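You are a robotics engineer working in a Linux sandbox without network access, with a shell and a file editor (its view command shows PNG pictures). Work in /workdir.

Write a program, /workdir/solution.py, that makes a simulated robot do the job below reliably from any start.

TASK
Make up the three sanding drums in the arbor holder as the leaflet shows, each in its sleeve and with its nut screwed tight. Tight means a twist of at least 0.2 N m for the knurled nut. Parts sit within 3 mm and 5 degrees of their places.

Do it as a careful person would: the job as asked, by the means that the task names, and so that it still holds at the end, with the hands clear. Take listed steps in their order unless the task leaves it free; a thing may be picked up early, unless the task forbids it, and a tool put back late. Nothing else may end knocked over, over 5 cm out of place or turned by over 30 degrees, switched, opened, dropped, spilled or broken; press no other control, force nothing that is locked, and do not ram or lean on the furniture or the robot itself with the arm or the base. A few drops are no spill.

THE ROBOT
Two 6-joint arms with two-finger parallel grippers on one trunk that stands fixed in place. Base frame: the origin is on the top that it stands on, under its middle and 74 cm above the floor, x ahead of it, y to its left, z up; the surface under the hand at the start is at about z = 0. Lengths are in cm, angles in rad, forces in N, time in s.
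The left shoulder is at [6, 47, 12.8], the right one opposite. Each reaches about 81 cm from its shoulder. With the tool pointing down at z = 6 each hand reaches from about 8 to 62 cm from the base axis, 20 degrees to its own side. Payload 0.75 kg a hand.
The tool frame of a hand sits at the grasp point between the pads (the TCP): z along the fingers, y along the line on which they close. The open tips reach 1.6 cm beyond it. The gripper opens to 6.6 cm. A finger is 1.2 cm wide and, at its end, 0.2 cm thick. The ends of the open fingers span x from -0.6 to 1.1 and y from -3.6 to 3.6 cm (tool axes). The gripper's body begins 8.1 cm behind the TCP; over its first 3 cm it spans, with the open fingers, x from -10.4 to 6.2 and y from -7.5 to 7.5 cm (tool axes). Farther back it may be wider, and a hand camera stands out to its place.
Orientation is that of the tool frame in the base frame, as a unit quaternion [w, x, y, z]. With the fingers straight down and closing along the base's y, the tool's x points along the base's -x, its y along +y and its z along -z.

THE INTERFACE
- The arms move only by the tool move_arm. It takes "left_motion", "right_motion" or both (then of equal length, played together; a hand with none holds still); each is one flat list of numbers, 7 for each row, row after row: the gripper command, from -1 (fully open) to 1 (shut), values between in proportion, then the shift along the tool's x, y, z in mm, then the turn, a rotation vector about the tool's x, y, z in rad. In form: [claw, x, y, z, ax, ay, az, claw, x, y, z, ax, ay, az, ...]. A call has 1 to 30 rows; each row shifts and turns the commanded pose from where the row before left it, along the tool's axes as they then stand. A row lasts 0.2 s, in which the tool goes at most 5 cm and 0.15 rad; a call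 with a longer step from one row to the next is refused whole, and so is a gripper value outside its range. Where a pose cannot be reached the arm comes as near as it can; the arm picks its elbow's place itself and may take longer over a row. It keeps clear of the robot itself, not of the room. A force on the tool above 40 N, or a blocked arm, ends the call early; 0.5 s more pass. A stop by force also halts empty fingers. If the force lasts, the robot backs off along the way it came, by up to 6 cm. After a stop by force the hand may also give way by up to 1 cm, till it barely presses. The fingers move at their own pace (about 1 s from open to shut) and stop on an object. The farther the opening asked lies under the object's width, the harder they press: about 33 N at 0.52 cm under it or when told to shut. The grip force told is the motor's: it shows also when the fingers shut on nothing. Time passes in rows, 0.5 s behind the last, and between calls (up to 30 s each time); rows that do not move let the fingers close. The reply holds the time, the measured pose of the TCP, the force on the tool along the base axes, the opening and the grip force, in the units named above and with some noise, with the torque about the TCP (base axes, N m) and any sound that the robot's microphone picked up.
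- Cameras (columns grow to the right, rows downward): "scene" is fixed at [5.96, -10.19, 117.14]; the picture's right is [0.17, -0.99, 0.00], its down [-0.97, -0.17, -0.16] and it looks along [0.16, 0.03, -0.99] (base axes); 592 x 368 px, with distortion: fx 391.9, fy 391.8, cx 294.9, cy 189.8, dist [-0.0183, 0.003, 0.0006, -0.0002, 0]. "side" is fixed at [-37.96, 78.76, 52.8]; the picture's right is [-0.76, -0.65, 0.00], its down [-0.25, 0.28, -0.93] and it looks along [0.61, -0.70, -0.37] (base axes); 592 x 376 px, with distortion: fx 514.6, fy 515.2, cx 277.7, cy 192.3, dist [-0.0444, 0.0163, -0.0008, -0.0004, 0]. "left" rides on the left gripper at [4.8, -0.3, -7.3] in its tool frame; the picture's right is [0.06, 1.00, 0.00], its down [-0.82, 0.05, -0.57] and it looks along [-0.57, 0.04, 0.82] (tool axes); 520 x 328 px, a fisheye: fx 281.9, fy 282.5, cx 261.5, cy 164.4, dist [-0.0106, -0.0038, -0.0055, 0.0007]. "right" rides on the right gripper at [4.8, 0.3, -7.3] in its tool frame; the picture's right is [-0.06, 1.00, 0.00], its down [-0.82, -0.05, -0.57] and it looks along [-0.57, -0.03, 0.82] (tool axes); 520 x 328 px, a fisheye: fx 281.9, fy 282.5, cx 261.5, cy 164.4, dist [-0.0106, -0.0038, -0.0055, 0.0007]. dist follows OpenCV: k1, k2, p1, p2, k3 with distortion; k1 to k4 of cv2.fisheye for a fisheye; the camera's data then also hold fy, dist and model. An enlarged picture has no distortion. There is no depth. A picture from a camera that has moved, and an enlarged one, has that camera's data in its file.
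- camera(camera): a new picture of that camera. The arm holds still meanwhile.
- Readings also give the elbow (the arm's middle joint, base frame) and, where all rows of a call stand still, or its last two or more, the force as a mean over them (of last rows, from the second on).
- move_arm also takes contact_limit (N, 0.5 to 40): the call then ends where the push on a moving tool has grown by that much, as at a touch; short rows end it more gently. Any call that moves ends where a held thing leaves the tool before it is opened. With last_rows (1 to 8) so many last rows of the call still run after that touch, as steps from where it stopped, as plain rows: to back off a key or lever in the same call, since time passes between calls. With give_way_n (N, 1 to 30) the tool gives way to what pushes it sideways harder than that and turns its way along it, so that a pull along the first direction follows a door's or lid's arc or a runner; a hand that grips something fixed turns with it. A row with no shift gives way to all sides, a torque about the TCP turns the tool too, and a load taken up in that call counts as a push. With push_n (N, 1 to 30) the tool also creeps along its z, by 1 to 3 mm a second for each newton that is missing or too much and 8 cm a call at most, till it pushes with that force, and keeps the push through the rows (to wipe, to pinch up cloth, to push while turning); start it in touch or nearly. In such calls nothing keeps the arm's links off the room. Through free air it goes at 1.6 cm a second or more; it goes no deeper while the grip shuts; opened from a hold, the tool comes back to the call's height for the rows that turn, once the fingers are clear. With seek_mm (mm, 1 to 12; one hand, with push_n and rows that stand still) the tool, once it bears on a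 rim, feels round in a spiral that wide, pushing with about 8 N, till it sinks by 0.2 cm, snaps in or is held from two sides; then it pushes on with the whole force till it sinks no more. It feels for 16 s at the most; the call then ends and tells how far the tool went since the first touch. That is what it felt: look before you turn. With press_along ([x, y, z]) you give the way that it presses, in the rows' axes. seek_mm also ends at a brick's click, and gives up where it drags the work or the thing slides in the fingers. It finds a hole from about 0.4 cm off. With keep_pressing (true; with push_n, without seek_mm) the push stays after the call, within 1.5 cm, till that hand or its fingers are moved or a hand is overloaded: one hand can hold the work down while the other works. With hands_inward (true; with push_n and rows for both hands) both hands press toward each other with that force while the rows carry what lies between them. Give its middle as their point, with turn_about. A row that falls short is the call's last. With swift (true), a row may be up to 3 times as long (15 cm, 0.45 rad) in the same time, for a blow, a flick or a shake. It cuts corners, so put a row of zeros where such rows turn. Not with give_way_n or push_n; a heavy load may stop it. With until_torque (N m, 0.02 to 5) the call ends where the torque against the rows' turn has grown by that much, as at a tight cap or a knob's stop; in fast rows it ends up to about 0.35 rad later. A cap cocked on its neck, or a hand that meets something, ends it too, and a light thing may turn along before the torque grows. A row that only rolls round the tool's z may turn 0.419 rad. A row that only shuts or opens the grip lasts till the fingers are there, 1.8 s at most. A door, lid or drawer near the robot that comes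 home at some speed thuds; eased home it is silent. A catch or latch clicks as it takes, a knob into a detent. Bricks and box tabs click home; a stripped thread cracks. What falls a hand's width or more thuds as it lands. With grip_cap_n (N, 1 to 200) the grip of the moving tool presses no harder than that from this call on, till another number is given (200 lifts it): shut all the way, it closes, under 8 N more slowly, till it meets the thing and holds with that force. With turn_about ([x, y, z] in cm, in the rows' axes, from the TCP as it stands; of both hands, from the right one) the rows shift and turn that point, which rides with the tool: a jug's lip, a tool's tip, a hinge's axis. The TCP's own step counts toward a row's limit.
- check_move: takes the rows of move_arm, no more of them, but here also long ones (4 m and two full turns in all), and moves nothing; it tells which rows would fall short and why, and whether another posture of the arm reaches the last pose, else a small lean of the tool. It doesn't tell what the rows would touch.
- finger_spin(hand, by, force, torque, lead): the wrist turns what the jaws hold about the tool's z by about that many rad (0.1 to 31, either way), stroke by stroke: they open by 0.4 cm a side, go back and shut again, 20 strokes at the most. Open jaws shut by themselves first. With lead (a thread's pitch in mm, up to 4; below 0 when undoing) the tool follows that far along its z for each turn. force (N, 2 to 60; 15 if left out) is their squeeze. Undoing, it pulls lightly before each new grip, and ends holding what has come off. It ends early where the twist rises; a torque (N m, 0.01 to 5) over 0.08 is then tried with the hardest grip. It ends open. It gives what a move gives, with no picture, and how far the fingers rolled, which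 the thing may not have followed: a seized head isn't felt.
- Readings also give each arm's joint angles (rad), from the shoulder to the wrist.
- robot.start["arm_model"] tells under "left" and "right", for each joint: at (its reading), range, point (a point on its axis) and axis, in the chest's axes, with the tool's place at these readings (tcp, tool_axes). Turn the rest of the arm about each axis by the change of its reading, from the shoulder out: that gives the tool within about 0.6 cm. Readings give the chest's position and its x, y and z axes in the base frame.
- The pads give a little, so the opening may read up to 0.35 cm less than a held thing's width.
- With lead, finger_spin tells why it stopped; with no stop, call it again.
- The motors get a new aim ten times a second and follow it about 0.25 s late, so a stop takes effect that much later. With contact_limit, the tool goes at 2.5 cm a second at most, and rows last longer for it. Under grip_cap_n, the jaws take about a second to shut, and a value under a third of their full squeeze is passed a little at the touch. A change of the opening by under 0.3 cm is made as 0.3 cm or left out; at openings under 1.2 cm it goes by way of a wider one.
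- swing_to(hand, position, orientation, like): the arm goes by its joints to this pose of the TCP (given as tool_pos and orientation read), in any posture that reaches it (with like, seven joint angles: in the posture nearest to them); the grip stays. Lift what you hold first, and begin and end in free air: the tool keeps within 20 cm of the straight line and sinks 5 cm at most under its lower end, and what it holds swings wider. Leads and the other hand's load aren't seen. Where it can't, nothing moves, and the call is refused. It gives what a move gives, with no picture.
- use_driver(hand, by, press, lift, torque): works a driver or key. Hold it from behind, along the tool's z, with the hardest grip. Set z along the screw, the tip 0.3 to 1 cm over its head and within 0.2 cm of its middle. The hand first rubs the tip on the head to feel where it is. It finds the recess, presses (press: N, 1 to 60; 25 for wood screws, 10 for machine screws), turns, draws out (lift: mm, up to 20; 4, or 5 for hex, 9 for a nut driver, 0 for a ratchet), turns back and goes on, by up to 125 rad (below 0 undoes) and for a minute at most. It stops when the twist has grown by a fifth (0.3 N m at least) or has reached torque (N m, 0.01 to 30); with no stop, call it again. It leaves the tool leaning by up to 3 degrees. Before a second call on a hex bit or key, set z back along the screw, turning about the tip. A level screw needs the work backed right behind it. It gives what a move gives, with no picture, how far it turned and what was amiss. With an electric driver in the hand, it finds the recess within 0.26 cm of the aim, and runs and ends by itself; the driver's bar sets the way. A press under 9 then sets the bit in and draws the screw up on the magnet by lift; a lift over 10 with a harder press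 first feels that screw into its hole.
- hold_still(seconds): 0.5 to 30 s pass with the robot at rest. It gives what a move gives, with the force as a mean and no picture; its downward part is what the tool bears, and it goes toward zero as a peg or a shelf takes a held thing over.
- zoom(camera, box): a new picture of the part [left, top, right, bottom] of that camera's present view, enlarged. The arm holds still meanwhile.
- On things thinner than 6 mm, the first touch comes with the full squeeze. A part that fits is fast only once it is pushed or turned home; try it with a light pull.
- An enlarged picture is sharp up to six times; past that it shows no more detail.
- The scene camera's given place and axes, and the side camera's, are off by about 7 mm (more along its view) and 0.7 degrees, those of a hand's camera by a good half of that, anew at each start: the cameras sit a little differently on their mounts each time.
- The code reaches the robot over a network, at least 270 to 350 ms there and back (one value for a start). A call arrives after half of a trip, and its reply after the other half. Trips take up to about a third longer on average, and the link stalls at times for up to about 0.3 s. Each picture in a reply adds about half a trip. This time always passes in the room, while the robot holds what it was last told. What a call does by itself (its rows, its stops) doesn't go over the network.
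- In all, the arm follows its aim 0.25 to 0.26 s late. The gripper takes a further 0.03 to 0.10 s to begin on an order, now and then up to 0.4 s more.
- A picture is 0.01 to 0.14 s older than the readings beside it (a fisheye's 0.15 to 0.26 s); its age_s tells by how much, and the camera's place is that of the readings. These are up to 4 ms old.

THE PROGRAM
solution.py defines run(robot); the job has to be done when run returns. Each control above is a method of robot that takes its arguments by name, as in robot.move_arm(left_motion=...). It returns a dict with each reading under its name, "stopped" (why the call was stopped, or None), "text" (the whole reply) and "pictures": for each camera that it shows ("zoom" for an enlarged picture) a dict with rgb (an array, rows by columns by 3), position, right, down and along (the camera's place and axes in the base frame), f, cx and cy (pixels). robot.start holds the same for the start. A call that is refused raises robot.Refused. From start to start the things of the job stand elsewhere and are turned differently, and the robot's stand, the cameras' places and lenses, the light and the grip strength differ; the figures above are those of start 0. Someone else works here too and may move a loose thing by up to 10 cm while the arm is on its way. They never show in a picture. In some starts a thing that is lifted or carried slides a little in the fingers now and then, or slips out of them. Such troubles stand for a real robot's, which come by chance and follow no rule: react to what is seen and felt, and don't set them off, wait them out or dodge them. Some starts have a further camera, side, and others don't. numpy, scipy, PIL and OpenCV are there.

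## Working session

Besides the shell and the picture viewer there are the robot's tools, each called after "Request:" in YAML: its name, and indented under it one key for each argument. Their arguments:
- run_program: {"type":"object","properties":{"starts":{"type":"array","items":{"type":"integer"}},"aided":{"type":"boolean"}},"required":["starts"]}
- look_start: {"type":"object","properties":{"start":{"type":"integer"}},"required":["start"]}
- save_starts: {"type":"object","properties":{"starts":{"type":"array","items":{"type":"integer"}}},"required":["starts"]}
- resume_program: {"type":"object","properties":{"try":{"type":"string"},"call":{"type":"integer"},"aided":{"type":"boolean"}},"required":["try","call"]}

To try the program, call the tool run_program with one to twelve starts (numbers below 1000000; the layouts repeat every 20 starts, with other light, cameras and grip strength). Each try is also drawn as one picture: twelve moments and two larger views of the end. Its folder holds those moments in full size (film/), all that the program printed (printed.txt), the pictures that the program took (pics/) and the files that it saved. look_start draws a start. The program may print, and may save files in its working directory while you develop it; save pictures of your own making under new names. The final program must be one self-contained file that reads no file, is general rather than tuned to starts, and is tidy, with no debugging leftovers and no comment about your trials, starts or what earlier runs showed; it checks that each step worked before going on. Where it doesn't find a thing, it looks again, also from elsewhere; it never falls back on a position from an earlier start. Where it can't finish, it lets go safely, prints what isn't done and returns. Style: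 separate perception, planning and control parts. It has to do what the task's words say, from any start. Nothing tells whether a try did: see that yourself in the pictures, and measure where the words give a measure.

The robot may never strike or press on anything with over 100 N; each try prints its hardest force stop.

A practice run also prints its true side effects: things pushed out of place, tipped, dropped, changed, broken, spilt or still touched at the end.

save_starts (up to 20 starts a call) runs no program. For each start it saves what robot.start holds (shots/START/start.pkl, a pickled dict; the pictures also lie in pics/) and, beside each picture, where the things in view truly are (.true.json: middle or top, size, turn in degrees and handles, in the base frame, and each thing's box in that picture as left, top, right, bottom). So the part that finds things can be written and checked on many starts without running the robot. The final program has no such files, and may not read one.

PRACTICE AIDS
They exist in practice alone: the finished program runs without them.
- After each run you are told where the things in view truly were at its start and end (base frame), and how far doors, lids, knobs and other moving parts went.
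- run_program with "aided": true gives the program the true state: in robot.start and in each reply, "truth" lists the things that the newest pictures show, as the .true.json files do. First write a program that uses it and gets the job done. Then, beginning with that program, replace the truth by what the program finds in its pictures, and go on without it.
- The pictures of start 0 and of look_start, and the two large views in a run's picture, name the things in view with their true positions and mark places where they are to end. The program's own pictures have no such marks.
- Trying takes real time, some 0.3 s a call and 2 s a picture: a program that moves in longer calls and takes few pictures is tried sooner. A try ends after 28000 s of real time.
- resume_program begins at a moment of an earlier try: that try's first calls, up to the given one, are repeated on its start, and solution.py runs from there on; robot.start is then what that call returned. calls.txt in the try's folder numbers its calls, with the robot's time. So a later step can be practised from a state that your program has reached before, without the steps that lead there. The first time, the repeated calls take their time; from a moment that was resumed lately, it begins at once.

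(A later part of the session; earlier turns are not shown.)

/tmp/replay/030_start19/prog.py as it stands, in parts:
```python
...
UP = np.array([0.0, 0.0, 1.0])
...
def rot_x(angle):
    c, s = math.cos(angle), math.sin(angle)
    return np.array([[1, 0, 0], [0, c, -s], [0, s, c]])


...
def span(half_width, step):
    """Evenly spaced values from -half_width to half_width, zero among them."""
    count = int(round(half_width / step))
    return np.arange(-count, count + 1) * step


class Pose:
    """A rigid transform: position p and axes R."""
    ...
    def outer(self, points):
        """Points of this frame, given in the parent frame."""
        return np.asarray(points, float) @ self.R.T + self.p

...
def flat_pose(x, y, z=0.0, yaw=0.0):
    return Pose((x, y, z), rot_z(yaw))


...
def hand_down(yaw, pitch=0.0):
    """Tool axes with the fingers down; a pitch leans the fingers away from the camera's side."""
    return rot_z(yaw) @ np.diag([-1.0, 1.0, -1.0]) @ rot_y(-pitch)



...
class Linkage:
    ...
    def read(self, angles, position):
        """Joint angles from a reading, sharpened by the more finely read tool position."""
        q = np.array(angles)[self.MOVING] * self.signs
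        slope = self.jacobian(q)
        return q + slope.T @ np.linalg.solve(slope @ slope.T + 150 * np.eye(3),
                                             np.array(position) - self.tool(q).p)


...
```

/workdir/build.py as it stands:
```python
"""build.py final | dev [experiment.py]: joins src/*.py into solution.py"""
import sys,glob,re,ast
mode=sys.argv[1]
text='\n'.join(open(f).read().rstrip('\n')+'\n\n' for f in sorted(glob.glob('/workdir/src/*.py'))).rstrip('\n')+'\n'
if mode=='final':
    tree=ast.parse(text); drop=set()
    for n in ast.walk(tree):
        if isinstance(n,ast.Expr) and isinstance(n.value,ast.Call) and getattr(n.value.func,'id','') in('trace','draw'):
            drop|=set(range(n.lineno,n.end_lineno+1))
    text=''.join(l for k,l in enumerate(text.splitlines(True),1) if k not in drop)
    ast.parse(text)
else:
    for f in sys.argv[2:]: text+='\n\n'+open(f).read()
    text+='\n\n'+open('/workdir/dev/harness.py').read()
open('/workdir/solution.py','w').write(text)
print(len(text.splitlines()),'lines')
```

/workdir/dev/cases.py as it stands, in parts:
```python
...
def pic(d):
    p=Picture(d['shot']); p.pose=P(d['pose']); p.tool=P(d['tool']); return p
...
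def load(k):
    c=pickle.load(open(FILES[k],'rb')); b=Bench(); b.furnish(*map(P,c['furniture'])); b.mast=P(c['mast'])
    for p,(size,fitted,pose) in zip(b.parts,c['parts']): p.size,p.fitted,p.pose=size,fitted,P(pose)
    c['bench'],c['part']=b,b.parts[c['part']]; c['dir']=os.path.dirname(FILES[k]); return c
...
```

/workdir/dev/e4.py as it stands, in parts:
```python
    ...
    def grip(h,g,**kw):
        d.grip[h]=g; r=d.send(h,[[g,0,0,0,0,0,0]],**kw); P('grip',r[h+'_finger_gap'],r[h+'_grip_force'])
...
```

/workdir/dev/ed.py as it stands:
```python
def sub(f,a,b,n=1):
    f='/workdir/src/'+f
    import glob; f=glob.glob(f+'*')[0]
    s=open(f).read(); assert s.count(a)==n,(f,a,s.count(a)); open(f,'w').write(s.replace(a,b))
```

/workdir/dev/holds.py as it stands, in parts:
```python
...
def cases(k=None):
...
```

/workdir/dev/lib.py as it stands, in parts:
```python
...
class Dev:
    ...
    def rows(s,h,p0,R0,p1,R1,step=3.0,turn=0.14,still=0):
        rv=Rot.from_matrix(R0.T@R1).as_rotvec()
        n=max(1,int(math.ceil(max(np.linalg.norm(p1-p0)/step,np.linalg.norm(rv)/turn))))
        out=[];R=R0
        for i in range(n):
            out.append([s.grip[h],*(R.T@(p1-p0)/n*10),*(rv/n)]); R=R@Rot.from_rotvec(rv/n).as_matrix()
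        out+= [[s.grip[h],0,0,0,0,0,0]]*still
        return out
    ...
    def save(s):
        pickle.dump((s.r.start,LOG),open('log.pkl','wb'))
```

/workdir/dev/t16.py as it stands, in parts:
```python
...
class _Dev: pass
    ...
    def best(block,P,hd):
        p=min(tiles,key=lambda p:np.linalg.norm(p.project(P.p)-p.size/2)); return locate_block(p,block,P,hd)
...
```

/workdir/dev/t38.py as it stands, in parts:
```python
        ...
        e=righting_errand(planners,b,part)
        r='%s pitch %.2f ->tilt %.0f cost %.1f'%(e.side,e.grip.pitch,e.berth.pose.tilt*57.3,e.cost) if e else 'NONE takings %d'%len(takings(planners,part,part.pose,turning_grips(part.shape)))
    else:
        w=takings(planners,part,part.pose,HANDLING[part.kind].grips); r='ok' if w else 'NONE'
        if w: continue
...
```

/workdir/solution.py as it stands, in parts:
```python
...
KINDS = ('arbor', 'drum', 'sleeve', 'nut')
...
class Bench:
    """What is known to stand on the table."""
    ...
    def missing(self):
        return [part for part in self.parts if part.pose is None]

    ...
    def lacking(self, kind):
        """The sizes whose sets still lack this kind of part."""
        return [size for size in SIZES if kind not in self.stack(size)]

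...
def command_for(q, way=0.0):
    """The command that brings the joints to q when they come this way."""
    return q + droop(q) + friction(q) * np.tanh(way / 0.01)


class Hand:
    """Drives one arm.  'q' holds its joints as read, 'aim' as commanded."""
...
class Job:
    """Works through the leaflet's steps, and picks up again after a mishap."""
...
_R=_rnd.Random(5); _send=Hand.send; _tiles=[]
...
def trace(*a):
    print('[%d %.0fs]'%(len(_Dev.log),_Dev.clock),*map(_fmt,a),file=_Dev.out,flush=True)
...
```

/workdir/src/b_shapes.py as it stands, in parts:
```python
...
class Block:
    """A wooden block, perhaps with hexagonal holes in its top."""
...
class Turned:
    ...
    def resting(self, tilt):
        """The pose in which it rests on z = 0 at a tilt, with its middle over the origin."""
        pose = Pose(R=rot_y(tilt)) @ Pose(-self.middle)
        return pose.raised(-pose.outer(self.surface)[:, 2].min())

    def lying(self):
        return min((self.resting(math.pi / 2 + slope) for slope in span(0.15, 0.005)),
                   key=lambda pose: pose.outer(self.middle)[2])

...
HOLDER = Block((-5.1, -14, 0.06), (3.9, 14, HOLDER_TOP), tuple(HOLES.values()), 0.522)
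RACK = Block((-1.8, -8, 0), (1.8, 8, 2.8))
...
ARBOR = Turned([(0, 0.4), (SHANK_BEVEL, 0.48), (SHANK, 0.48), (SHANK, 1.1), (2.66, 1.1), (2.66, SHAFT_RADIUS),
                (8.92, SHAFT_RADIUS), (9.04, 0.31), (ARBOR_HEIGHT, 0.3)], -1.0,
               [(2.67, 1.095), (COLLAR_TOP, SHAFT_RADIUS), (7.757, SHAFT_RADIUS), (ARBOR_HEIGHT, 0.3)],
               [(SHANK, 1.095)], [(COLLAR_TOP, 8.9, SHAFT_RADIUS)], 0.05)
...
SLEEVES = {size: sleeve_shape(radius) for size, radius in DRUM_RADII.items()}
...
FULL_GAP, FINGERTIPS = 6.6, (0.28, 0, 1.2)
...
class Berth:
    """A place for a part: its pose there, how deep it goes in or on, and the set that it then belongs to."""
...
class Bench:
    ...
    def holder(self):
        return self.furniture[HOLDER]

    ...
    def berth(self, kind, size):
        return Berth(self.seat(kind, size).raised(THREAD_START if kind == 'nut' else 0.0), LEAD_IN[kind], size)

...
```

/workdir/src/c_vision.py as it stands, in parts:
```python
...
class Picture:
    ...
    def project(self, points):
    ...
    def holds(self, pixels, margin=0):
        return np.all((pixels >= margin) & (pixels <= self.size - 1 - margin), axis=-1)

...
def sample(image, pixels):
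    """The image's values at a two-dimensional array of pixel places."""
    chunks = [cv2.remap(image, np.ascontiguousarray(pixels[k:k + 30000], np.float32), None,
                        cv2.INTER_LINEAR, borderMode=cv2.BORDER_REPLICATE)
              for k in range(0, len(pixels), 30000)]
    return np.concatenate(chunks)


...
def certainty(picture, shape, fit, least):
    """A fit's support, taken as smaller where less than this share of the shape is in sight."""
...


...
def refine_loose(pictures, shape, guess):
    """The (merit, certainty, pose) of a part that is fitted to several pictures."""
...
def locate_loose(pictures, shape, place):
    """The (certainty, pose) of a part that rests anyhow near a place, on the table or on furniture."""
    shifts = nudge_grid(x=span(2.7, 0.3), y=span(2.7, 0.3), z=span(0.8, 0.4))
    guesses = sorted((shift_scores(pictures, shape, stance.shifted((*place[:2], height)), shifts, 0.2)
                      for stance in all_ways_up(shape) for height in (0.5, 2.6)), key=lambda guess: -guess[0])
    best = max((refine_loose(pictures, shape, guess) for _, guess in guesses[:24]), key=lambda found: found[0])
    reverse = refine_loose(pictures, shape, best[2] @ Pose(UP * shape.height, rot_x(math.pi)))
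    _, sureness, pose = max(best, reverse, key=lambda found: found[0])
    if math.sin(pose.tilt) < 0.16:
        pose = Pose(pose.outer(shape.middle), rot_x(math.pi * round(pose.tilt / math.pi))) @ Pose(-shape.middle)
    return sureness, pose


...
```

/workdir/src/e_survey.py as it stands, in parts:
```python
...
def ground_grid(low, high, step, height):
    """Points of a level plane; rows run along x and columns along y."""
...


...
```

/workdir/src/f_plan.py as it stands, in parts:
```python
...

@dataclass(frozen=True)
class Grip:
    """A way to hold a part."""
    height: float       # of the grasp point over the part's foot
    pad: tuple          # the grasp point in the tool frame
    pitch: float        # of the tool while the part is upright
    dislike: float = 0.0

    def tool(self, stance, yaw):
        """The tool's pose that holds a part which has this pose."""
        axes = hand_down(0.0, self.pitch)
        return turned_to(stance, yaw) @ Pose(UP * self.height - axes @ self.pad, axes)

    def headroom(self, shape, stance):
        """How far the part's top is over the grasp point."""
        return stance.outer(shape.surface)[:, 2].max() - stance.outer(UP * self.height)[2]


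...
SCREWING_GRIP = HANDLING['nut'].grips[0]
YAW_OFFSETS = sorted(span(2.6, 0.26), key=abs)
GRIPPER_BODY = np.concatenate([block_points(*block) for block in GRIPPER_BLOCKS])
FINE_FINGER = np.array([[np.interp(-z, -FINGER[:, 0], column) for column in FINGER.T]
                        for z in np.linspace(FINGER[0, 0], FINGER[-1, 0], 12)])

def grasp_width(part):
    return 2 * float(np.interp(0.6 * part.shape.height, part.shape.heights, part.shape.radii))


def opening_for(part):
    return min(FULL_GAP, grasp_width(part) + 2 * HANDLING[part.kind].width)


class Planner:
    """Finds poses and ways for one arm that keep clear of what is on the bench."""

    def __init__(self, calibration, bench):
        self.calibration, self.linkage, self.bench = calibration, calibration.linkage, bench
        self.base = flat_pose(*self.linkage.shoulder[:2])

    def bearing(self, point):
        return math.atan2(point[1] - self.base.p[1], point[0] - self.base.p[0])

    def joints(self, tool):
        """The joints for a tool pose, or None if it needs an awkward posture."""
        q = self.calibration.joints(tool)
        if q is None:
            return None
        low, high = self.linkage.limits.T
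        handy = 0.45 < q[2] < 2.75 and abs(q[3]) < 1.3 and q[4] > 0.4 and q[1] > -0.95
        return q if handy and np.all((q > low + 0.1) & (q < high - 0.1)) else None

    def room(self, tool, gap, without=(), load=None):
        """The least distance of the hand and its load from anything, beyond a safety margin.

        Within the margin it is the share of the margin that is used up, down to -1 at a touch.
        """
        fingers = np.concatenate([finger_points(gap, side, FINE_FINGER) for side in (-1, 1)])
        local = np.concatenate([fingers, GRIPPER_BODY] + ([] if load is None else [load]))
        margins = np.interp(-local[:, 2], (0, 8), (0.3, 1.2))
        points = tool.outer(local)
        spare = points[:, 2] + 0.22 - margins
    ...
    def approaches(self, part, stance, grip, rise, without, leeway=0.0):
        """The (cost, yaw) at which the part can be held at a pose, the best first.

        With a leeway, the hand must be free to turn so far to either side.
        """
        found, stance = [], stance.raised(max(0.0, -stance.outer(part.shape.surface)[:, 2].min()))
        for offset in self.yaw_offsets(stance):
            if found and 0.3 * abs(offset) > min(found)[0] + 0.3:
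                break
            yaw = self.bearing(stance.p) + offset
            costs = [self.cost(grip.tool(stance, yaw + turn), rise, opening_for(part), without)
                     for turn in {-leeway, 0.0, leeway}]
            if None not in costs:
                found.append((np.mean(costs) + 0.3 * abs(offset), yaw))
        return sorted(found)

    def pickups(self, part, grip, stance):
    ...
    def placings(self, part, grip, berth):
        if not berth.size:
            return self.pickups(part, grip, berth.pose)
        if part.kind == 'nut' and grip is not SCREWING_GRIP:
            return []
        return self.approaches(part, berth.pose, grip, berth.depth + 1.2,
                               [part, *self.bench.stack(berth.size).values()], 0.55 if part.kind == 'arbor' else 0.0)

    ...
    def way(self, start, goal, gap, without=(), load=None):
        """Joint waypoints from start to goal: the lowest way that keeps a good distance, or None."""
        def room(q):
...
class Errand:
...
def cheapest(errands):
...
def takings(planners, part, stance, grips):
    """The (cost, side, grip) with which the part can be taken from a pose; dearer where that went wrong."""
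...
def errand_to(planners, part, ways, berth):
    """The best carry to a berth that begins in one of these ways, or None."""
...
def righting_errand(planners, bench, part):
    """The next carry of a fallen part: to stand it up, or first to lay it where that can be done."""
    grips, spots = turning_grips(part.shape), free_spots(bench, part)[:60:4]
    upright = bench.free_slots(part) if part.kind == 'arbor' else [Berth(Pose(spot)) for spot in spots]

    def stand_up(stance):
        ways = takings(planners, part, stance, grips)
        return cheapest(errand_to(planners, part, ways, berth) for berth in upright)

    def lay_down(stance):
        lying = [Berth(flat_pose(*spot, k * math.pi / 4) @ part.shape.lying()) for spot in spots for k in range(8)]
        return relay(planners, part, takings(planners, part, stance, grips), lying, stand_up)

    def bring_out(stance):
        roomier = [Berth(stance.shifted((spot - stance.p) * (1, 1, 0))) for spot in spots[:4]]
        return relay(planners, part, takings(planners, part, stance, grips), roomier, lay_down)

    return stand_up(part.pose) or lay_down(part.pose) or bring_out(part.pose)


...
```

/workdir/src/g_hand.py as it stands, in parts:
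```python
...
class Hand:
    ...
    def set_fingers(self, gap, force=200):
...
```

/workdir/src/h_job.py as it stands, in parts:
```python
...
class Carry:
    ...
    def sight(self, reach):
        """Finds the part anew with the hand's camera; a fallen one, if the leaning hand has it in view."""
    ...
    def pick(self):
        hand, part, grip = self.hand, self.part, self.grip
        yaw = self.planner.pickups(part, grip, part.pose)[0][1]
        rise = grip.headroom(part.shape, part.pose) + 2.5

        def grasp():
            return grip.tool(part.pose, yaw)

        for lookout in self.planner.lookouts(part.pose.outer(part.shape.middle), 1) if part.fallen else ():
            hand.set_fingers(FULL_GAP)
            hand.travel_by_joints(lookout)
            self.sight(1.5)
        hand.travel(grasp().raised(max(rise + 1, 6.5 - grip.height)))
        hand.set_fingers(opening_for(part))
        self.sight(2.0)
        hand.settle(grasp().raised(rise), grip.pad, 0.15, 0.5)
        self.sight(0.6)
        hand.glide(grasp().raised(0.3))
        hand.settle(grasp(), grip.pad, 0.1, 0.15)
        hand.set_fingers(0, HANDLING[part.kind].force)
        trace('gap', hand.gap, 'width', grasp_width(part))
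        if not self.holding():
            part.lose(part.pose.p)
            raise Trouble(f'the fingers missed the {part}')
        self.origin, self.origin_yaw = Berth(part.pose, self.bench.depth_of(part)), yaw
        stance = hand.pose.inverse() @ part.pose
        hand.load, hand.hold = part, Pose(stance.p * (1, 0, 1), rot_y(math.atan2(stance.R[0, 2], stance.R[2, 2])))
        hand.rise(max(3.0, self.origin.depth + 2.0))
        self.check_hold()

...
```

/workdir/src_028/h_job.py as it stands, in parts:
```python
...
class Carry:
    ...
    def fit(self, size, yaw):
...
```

View /tmp/d.png

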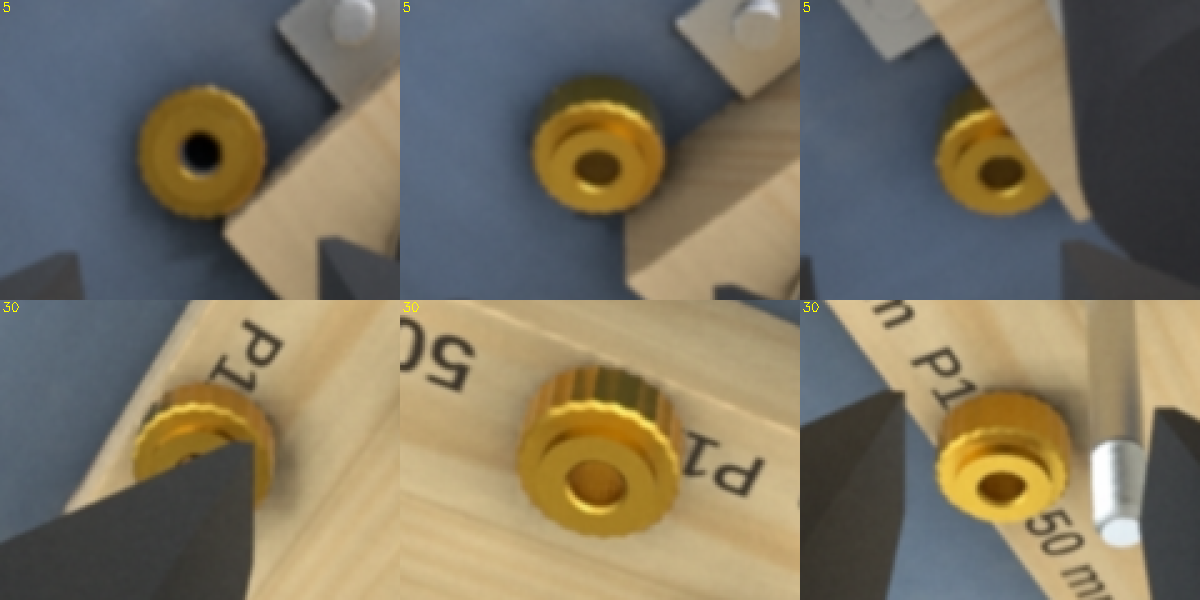

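```bash
cd /workdir && PYTHONPATH=dev python3 - <<'EOF'
from ed import sub
sub('c_', """    sureness = np.mean([certainty(picture, shape, fit, 0.6) for picture, fit in zip(pictures, fits)])
    return sureness * sum(fit.found for fit in fits), sureness, pose
""", """    sureness = np.mean([certainty(picture, shape, fit, 0.6) for picture, fit in zip(pictures, fits)])
    return sum(fit.found - 0.2 * (fit.expected - fit.found) for fit in fits), sureness, pose
""")
EOF
cat > dev/t39.py <<'EOF'
exec(open('/workdir/dev/cases.py').read())
ims=[]
for k in (5,20,44,60):
    c=load(k); b=c['bench']; ts=[pic(d) for d in c['tiles']]
    g=ground_grid((-10,-22),(10,22),0.05,0.1); P_=b.holder.outer(g); out=np.zeros((*g.shape[:2],3))
    for t in ts:
        px=t.project(P_); m=t.holds(px); out[m]=sample(t.colours,px)[m]
    out=np.uint8(out).copy()
    for v in range(0,out.shape[0],40): out[v,::4]=(255,0,0)
    for v in range(0,out.shape[1],40): out[::4,v]=(255,0,0)
    ims.append(out)
from PIL import Image
Image.fromarray(np.vstack([np.hstack(ims[:2]),np.hstack(ims[2:])])).save('/tmp/d.png')
EOF
python3 dev/t39.py
```

```text
(no output)
```

View /tmp/d.png

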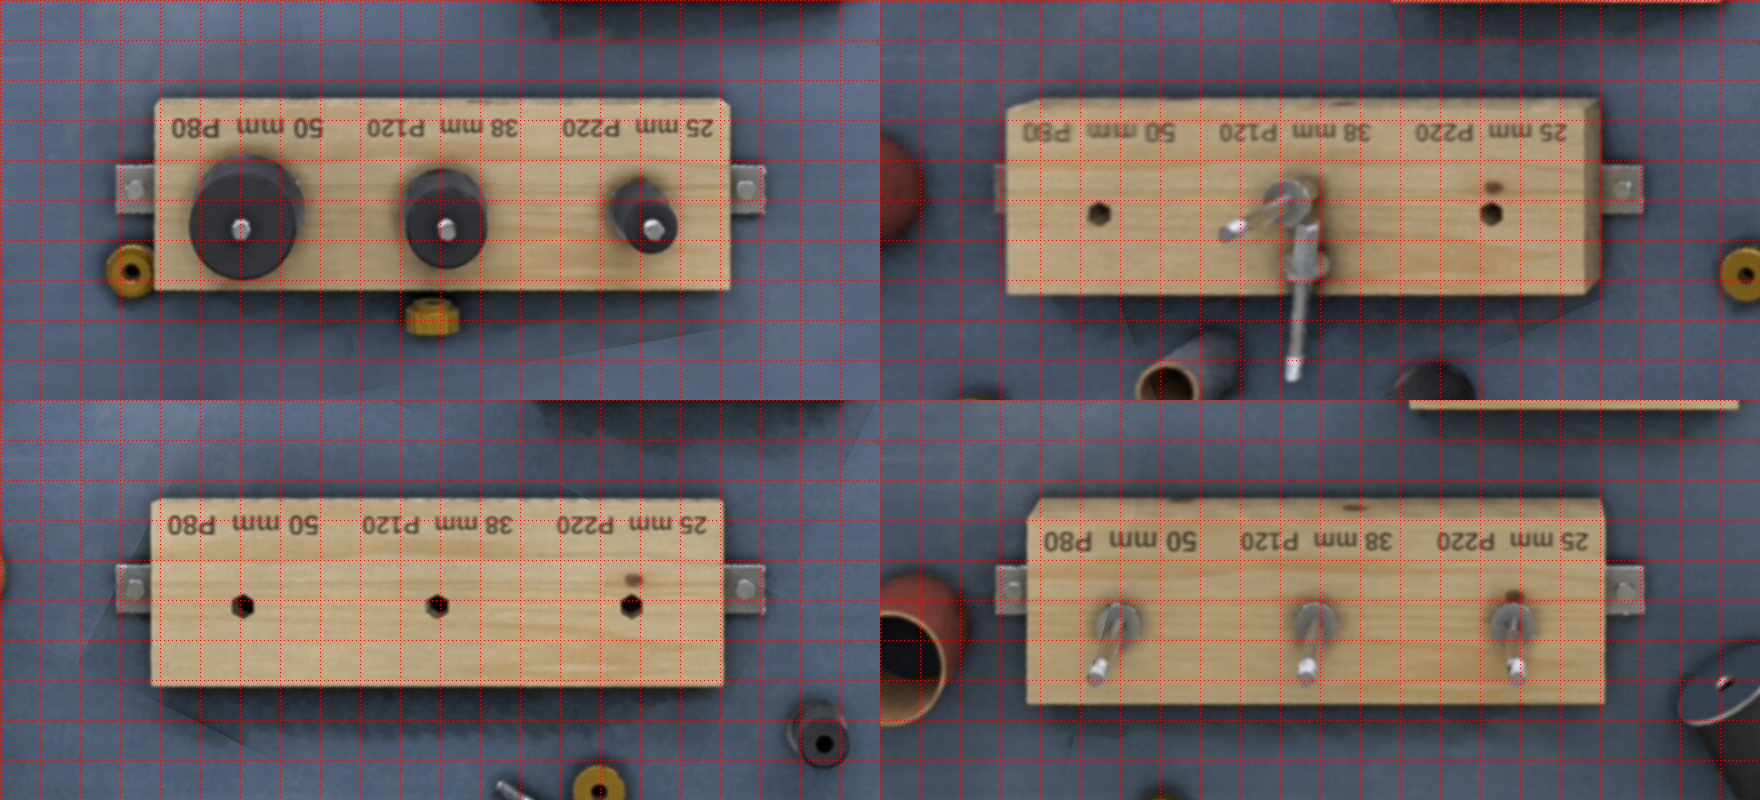

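```bash
cd /workdir && PYTHONPATH=dev python3 - <<'EOF'
from ed import sub
sub('b_', "RACK = Block(", "LUGS = Block((-1.8, -16.2, 0), (0.6, 16.2, 0.4))\nRACK = Block(")
sub('b_', "{HOLDER: holder, RACK: rack,", "{HOLDER: holder, LUGS: holder, RACK: rack,")
EOF
sleep 300; sort -n /tmp/l0.txt /tmp/l1.txt | awk '$1>43 && ($3<0.65 || /BAD/)' | cut -c1-90 | head -40; wc -l /tmp/l?.txt; pgrep -f t32
```

```text
44 arbor 0.58 tilt 96/96 d [ 0.13 -0.08  0.02] 34s 
52 drum 0.84 tilt 0/0 d [-1.09 -0.19  0.  ] 31s BAD
53 drum 0.81 tilt 93/93 d [-1.27  0.02 -0.04] 34s BAD
56 sleeve 0.95 tilt 0/0 d [0.53 2.62 0.11] 31s BAD
57 sleeve 0.94 tilt 89/90 d [0.73 2.74 0.03] 32s BAD
58 sleeve 0.87 tilt 89/90 d [1.01 2.63 0.08] 29s BAD
59 nut 0.80 tilt 0/0 d [0.95 2.86 0.07] 30s BAD
  33 /tmp/l0.txt
  32 /tmp/l1.txt
  65 total
9220
```

```bash
cd /workdir && export OMP_NUM_THREADS=1 OPENBLAS_NUM_THREADS=1; sleep 45; (timeout 520 python3 dev/t38.py "range(0,71,2)" > /tmp/f0.txt 2>&1 &); timeout 520 python3 dev/t38.py "range(1,71,2)" > /tmp/f1.txt 2>&1; sleep 5; sort -n /tmp/f0.txt /tmp/f1.txt | cut -c1-130 | head -50
```

```text
0 large sleeve [ -3.  -27.9   2.7] tilt 90 room 22.3 right pitch 0.79 ->tilt 0 cost 0.6 6s
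1 medium sleeve [ 28.4 -33.8   2.2] tilt 90 room 9.1 right pitch -0.79 ->tilt 0 cost 0.8 3s
2 small sleeve [ 37.1 -18.6   1.5] tilt 90 room 4.5 right pitch -0.89 ->tilt 0 cost 10.4 1s
3 nut [29.5 -7.1  1.3] tilt 90 room 1.6 right pitch -0.79 ->tilt 0 cost 7.8 2s
5 nut [ 27.4 -21.9   0.7] tilt 180 room 1.3 right pitch 2.41 ->tilt 90 cost 8.7 37s
8 medium drum [50.2 10.1  2. ] tilt 93 room 7.0 left pitch 1.73 ->tilt 93 cost 4.5 27s
9 large sleeve [23.9 -5.2  2.5] tilt 180 room 8.9 right pitch -2.04 ->tilt 90 cost 6.2 22s
10 small sleeve [29.5  3.4  2.6] tilt 180 room 2.0 right pitch 2.51 ->tilt 90 cost 6.2 39s
14 arbor [11.  -5.6  1. ] tilt 96 room 1.6 NONE takings 0 1s
16 medium drum [16.1 -4.4  2.1] tilt 93 room 2.1 NONE takings 0 2s
19 arbor [26.3 -5.6  3.6] tilt 111 room 0.4 right pitch -1.68 ->tilt 96 cost 12.2 7s
25 small drum [34.8 22.5  1.3] tilt 92 room 4.8 left pitch 1.57 ->tilt 93 cost 4.5 36s
26 medium drum [49.4 -2.6  2. ] tilt 93 room 2.9 NONE takings 0 0s
27 large drum [49.8  4.1  2.7] tilt 93 room 4.0 left pitch 2.04 ->tilt 93 cost 6.0 24s
28 large sleeve [ 39.8 -21.3   2.5] tilt 180 room 5.5 right pitch 2.62 ->tilt 90 cost 5.5 32s
31 arbor [14.1 -0.5  0.9] tilt 95 room 0.3 NONE takings 0 1s
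33 arbor [24.6 -0.6  4.2] tilt 103 room 1.0 right pitch 1.78 ->tilt 96 cost 5.7 5s
34 large drum [38.2 -2.2  2.6] tilt 93 room 3.6 right pitch 1.88 ->tilt 93 cost 4.3 15s
35 large sleeve [18.9 -5.1  5.7] tilt 180 room 2.5 right pitch -2.15 ->tilt 90 cost 5.6 31s
38 arbor [19.1 16.7  2.7] tilt 60 room 1.1 left pitch -1.52 ->tilt 96 cost 6.3 4s
41 small drum [36.6 20.   1.4] tilt 91 room 4.5 left pitch 1.68 ->tilt 93 cost 3.8 28s
43 nut [17.   4.4  0.8] tilt 180 room 5.4 left pitch 2.51 ->tilt 90 cost 5.3 49s
44 arbor [40.5  0.7  0.9] tilt 96 room 1.3 NONE takings 0 1s
45 arbor [33.6 -5.8  2.9] tilt 126 room 1.0 right pitch 2.30 ->tilt 96 cost 7.4 4s
46 arbor [12.9  0.8  1. ] tilt 92 room 1.9 right pitch -1.68 ->tilt 96 cost 6.2 5s
47 small drum [37.4 15.6  1.4] tilt 93 room 4.6 right pitch 2.20 ->tilt 93 cost 4.9 22s
48 large sleeve [ 24.  -24.    2.8] tilt 88 room 4.2 right pitch -1.73 ->tilt 90 cost 3.9 25s
50 nut [36.1 -2.7  0.7] tilt 180 room 3.5 right pitch 2.57 ->tilt 90 cost 10.1 34s
53 large drum [38.6 37.9  2.6] tilt 93 room 16.3 left pitch 1.10 ->tilt 0 cost 2.1 3s
54 large sleeve [ 38.3 -11.4   2.8] tilt 180 room 2.5 right pitch 2.30 ->tilt 90 cost 5.1 33s
56 medium sleeve [ 33.9 -29.3   2.6] tilt 180 room 10.5 right pitch -2.04 ->tilt 90 cost 6.3 21s
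57 large sleeve [ 43.2 -11.3   2.7] tilt 89 room 10.3 right pitch -0.84 ->tilt 0 cost 0.8 4s
58 small sleeve [46.  14.8  1.6] tilt 89 room 6.1 left pitch 1.68 ->tilt 90 cost 3.9 33s
67 arbor [ 24.7 -11.8   0.8] tilt 96 room -0.1 NONE takings 0 1s
```

```bash
cd /workdir && PYTHONPATH=dev python3 - <<'EOF'
from ed import sub
sub('f_', """    dislike: float = 0.0

    def tool(self, stance, yaw):
        \"\"\"The tool's pose that holds a part which has this pose.\"\"\"
        axes = hand_down(0.0, self.pitch)
""", """    dislike: float = 0.0
    roll: float = 0.0   # about the axis of a lying part, away from what is beside it
    play: float = 0.9   # the room between the part and each open finger

    def tool(self, stance, yaw):
        \"\"\"The tool's pose that holds a part which has this pose.\"\"\"
        axes = hand_down(self.roll, self.pitch)
""")
sub('f_', """    def headroom(self, shape, stance):""", """    def opening(self, part):
        return min(FULL_GAP, grasp_width(part) + 2 * self.play)

    def headroom(self, shape, stance):""")
s=open('src/f_plan.py').read()
a=s.index('@dataclass(frozen=True)\nclass Handling'); b=s.index('YAW_OFFSETS =')
s=s[:a]+'''def grasp_width(part):
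    return 2 * float(np.interp(0.6 * part.shape.height, part.shape.heights, part.shape.radii))


def ranked_grips(height, pad, pitches, lean=0.0, dislike=0.0, play=0.9):
    return tuple(Grip(height + lean * abs(math.sin(pitch)), pad, pitch, dislike + 0.25 * rank, play=play)
                 for rank, pitch in enumerate(pitches))


def barrel_grips(height):
    """Grips for a drum or a sleeve: round its upper half, or by its rim where there is little room."""
    return (ranked_grips(height, (0.28, 0, 0.5), (0.2, 0.35, 0.05, 0.5, 0.65, -0.15))
            + ranked_grips(4.3, (0.28, 0, 1.0), (0.05, 0.2, -0.15, 0.4, -0.35), dislike=1.5))


def turning_grips(shape):
    """Grips with the fingertips, at all pitches, for a part that has to be turned over."""
    return [Grip(shape.height / 2, (0.28, 0, 1.3), float(pitch)) for pitch in span(math.pi, math.pi / 60)[1:]]


def cramped_grips(shape):
    """Narrow grips, all along and round a fallen part, for one that lies close to something."""
    shares = (0.4, 0.55, 0.7, 0.85) if shape is ARBOR else (0.3, 0.5, 0.7)
    return [Grip(share * shape.height, (0.28, 0, 1.35), float(pitch), abs(roll), float(roll), 0.4)
            for share in shares for pitch in span(math.pi, math.pi / 10)[1:] for roll in span(0.6, 0.2)]


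UPRIGHT_GRIPS = {
    'arbor': ranked_grips(5.9, (0.28, 0, 0.5), (0.35, 0.5, 0.2, 0.65), play=1.0),
    'drum': barrel_grips(3.4),
    'sleeve': barrel_grips(3.2),
    'nut': ranked_grips(0.3, (0.25, 0, 1.6), (0.0, 0.2, 0.4, 0.6, -0.2, -0.4, 0.8, -0.6), 0.55, play=0.8),
}
SCREWING_GRIP = UPRIGHT_GRIPS['nut'][0]
GRIP_FORCES = {'arbor': 40, 'drum': 10, 'sleeve': 6, 'nut': 20}
'''+s[b:]
a=s.index('def grasp_width(part):',s.index('FINE_FINGER =')); b=s.index('class Planner:')
s=s[:a]+s[b:]
s=s.replace("rise, opening_for(part), without)","rise, grip.opening(part), without)")
s=s.replace("            return self.pickups(part, grip, berth.pose)","            return self.pickups(part, replace(grip, roll=0.0), berth.pose)")
s=s.replace("HANDLING[part.kind].grips","UPRIGHT_GRIPS[part.kind]")
a=s.index("    def bring_out(stance):"); b=s.index("    return stand_up(part.pose) or")
s=s[:a]+'''    def bring_out(stance):
        ways = sorted(takings(planners, part, stance, cramped_grips(part.shape)), key=lambda way: way[0])[:30]
        inverted = [Berth(Pose(spot) @ part.shape.resting(math.pi)) for spot in spots if part.kind != 'arbor']
        return cheapest(errand_to(planners, part, ways, berth) for berth in lying[:16] + inverted[:2])

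'''+s[b:]
s=s.replace("""        lying = [Berth(flat_pose(*spot, k * math.pi / 4) @ part.shape.lying()) for spot in spots for k in range(8)]
""","")
s=s.replace("""
    def stand_up(stance):""","""    lying = [Berth(flat_pose(*spot, k * math.pi / 4) @ part.shape.lying()) for spot in spots for k in range(8)]

    def stand_up(stance):""")
open('src/f_plan.py','w').write(s)
s=open('src/h_job.py').read()
s=s.replace("hand.set_fingers(opening_for(part))\n        self.sight(2.0)","hand.set_fingers(grip.opening(part))\n        self.sight(2.0)").replace("opening_for(part)","self.grip.opening(part)").replace("HANDLING[part.kind].force","GRIP_FORCES[part.kind]")
open('src/h_job.py','w').write(s)
sub('c_', """    reverse = refine_loose(pictures, shape, best[2] @ Pose(UP * shape.height, rot_x(math.pi)))
    _, sureness, pose = max(best, reverse, key=lambda found: found[0])
""", """    end_for_end = Pose(UP * shape.height, rot_x(math.pi))
    _, sureness, pose = max(best, refine_loose(pictures, shape, best[2] @ end_for_end), key=lambda found: found[0])
    if shape in SLEEVES.values() and pose.tilt > math.pi / 2:
        pose = pose @ end_for_end
""")
EOF
grep -n "HANDLING\|opening_for" src/*.py; sed -i 's/HANDLING\[part.kind\].grips/UPRIGHT_GRIPS[part.kind]/' dev/t38.py
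sed -i "s/r='%s pitch %.2f ->tilt %.0f cost %.1f'%(e.side,e.grip.pitch,/r='%s h %.1f roll %.1f pitch %.2f ->tilt %.0f cost %.1f'%(e.side,e.grip.height,e.grip.roll,e.grip.pitch,/" dev/t38.py
export OMP_NUM_THREADS=1 OPENBLAS_NUM_THREADS=1; timeout 500 python3 dev/t38.py "[14,16,26,31,44,67]"
```

```text
14 arbor [11.  -5.6  1. ] tilt 96 room 1.6 right h 3.7 roll 0.4 pitch 2.20 ->tilt 96 cost 2.8 2s
16 medium drum [16.1 -4.4  2.1] tilt 93 room 2.1 right h 1.6 roll 0.6 pitch 1.57 ->tilt 93 cost 4.9 2s
26 medium drum [49.4 -2.6  2. ] tilt 93 room 2.9 left h 1.6 roll 0.6 pitch -1.26 ->tilt 93 cost 1.2 1s
31 arbor [14.1 -0.5  0.9] tilt 95 room 0.3 NONE takings 0 2s
44 arbor [40.5  0.7  0.9] tilt 96 room 1.3 right h 7.8 roll 0.0 pitch -1.57 ->tilt 96 cost 0.5 2s
67 arbor [ 24.7 -11.8   0.8] tilt 96 room -0.1 right h 3.7 roll 0.0 pitch 1.88 ->tilt 96 cost 2.5 2s
```

```bash
cd /workdir && cat > dev/x14.py <<'EOF'
# one injected drop for each kind, no screwing
import random as _rnd
_given_up=set(); _R=_rnd.Random(5); _due={}
Job.PATIENCE,Job.MOST_STEPS=30,120
def _tight(s,nut): nut.tight=True
Job.tighten=_tight
_lack=Bench.lacking
Bench.lacking=lambda s,kind:[z for z in _lack(s,kind) if z not in _given_up]
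_send=Hand.send
def send(s,rows,**o):
    if getattr(s,'inject',0) and s.load and len(rows)>2:
        s.inject-=1
        if not s.inject:
            k=_R.randrange(1,min(28,len(rows)-1)); claw=1-2*min(6.6,s.gap+1.5)/6.6
            _send(s,rows[:k]+[[claw,*r[1:]] for r in rows[k:k+2]]); trace('INJECT drop',s.load,(s.pose@s.hold).p)
            _send(s,[[1,0,0,0,0,0,0]]*3); s.aim,s.adrift=command_for(s.q),True
            return False
    return _send(s,rows,**o)
Hand.send=send
_co=Job.carry_out
def co(job,e):
    if not _due:
        _R.seed(int(abs(job.hands['left'].q[1])*1e6)); _due.update({k:_R.randrange(1,4) for k in KINDS})
    _due[e.part.kind]-=1; hand=job.hands[e.side]
    hand.inject=_R.choice((1,2,2,2,2,2)) if _due[e.part.kind]==0 else 0
    try: _co(job,e)
    finally: hand.inject=0
Job.carry_out=co
_step=Job.step
def step(s):
    try: _step(s)
    except Impasse as e:
        b=s.bench; kind=[k for k in KINDS if b.lacking(k)][0]
        part=(b.missing() or [p for p in b.parts if p.kind==kind and not p.fitted])[0]
        print('GAVE UP',e)
        trace('IMPASSE',e,part.pose or 'missing'); z=part.size or b.lacking(part.kind)[0]; _given_up.add(z)
        for p in b.parts:
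            if p is part or (p.size==z and not p.fitted): p.kind='junk'; p.pose=p.pose or Pose((200,0,0))
Job.step=step
EOF
python3 build.py dev dev/x14.py && python3 -m pyflakes solution.py 2>&1 | head; cat sum.sh o.sh
```

```text
2450 lines
python3.13: No module named pyflakes
#!/bin/bash
# sum.sh RUN: short summary of each start of a run
for d in /workdir/runs/$1_start*; do echo "== $(basename $d)"; sed 's/  */ /g; s/\[ /[/g; s/ \]/]/g' $d/out.txt | grep "TROUBLE\|MISSED\|SCREWED\|STOPPED\|END\|Error\|REFUSED" | cut -c1-${2:-130} | head -${3:-12}; done
#!/bin/bash
# o.sh start [run]: newest log of a start
d=$(ls -d /workdir/runs/${2:-*}_start$1 | tail -1); sed 's/  */ /g; s/\[ /[/g; s/ \]/]/g' $d/out.txt
```

```bash
cd /workdir && cat > dev/lint.py <<'EOF'
import ast,builtins,sys,re,symtable,collections
text=open(sys.argv[1] if len(sys.argv)>1 else '/workdir/solution.py').read(); tree=ast.parse(text)
top=symtable.symtable(text,'s','exec'); defined={s.get_name() for s in top.get_symbols() if s.is_assigned() or s.is_imported() or s.is_namespace()}|set(dir(builtins))
def walk(t):
    for s in t.get_symbols():
        if s.is_global() and s.is_referenced() and s.get_name() not in defined: print('undefined',s.get_name(),'in',t.get_name())
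        if t.get_type()=='function' and s.is_local() and not s.is_referenced() and not s.get_name().startswith(('_','.')) and s.get_name()!='self' and not any(s.get_name() in [x.get_name() for x in c.get_symbols()] for c in t.get_children()): print('unused local',s.get_name(),'in',t.get_name())
    for c in t.get_children(): walk(c)
walk(top)
words=collections.Counter(re.findall(r'\w+',text))
for n in ast.walk(tree):
    if isinstance(n,(ast.FunctionDef,ast.ClassDef)) and words[n.name]<2 and not n.name.startswith('__'): print('unused def',n.name)
for s in defined-set(dir(builtins)):
    if words[s]<2: print('unused global',s)
attrs={n.attr for n in ast.walk(tree) if isinstance(n,ast.Attribute) and isinstance(n.ctx,ast.Load)}
stored={n.attr for n in ast.walk(tree) if isinstance(n,ast.Attribute) and isinstance(n.ctx,ast.Store)}
print('stored, never read:',stored-attrs)
own=stored|{n.name for n in ast.walk(tree) if isinstance(n,ast.FunctionDef)}|{n.id for n in ast.walk(tree) if isinstance(n,ast.Name) and isinstance(n.ctx,ast.Store)}
mine={n.attr for n in ast.walk(tree) if isinstance(n,ast.Attribute) and re.fullmatch(r'(self|hand|bench|part|planner|grip|picture|berth|self\.\w+|hand\.planner)',ast.unparse(n.value))}
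print('unknown attrs:',mine-own)
print('long lines:',[k for k,l in enumerate(text.splitlines(),1) if len(l)>120])
EOF
python3 build.py final && python3 dev/lint.py; python3 build.py dev dev/x14.py
```

```text
2311 lines
unused local name in genexpr
unused local gap in finger_points
unused local side in finger_points
unused local spacing in block_points
unused local without in solids
unused local points in clearance
unused local size in stack
unused local kind in lacking
unused local part in free_slots
unused local image in sample
unused local at in misses
unused local here in jacobian
unused local seen in spread_of
unused local seen in lever
unused local corner in find_patch
unused local weight in ring_kernels
unused local angle in ring_kernels
unused local picture in berthed_sightings
unused local shape in turning_grips
unused local gap in room
unused local grip in approaches
unused local rise in approaches
unused local without in approaches
unused local start in rows_to
unused local end in rows_to
unused local slack in glide
unused local doubt in sight_holder
unused local doubt in calibrate
stored, never read: set()
unknown attrs: {'zoom', 'max', 'items', 'Refused', 'argmax', 'append', 'T', 'move_arm', 'swing_to', 'copy'}
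long lines: []
2450 lines
```

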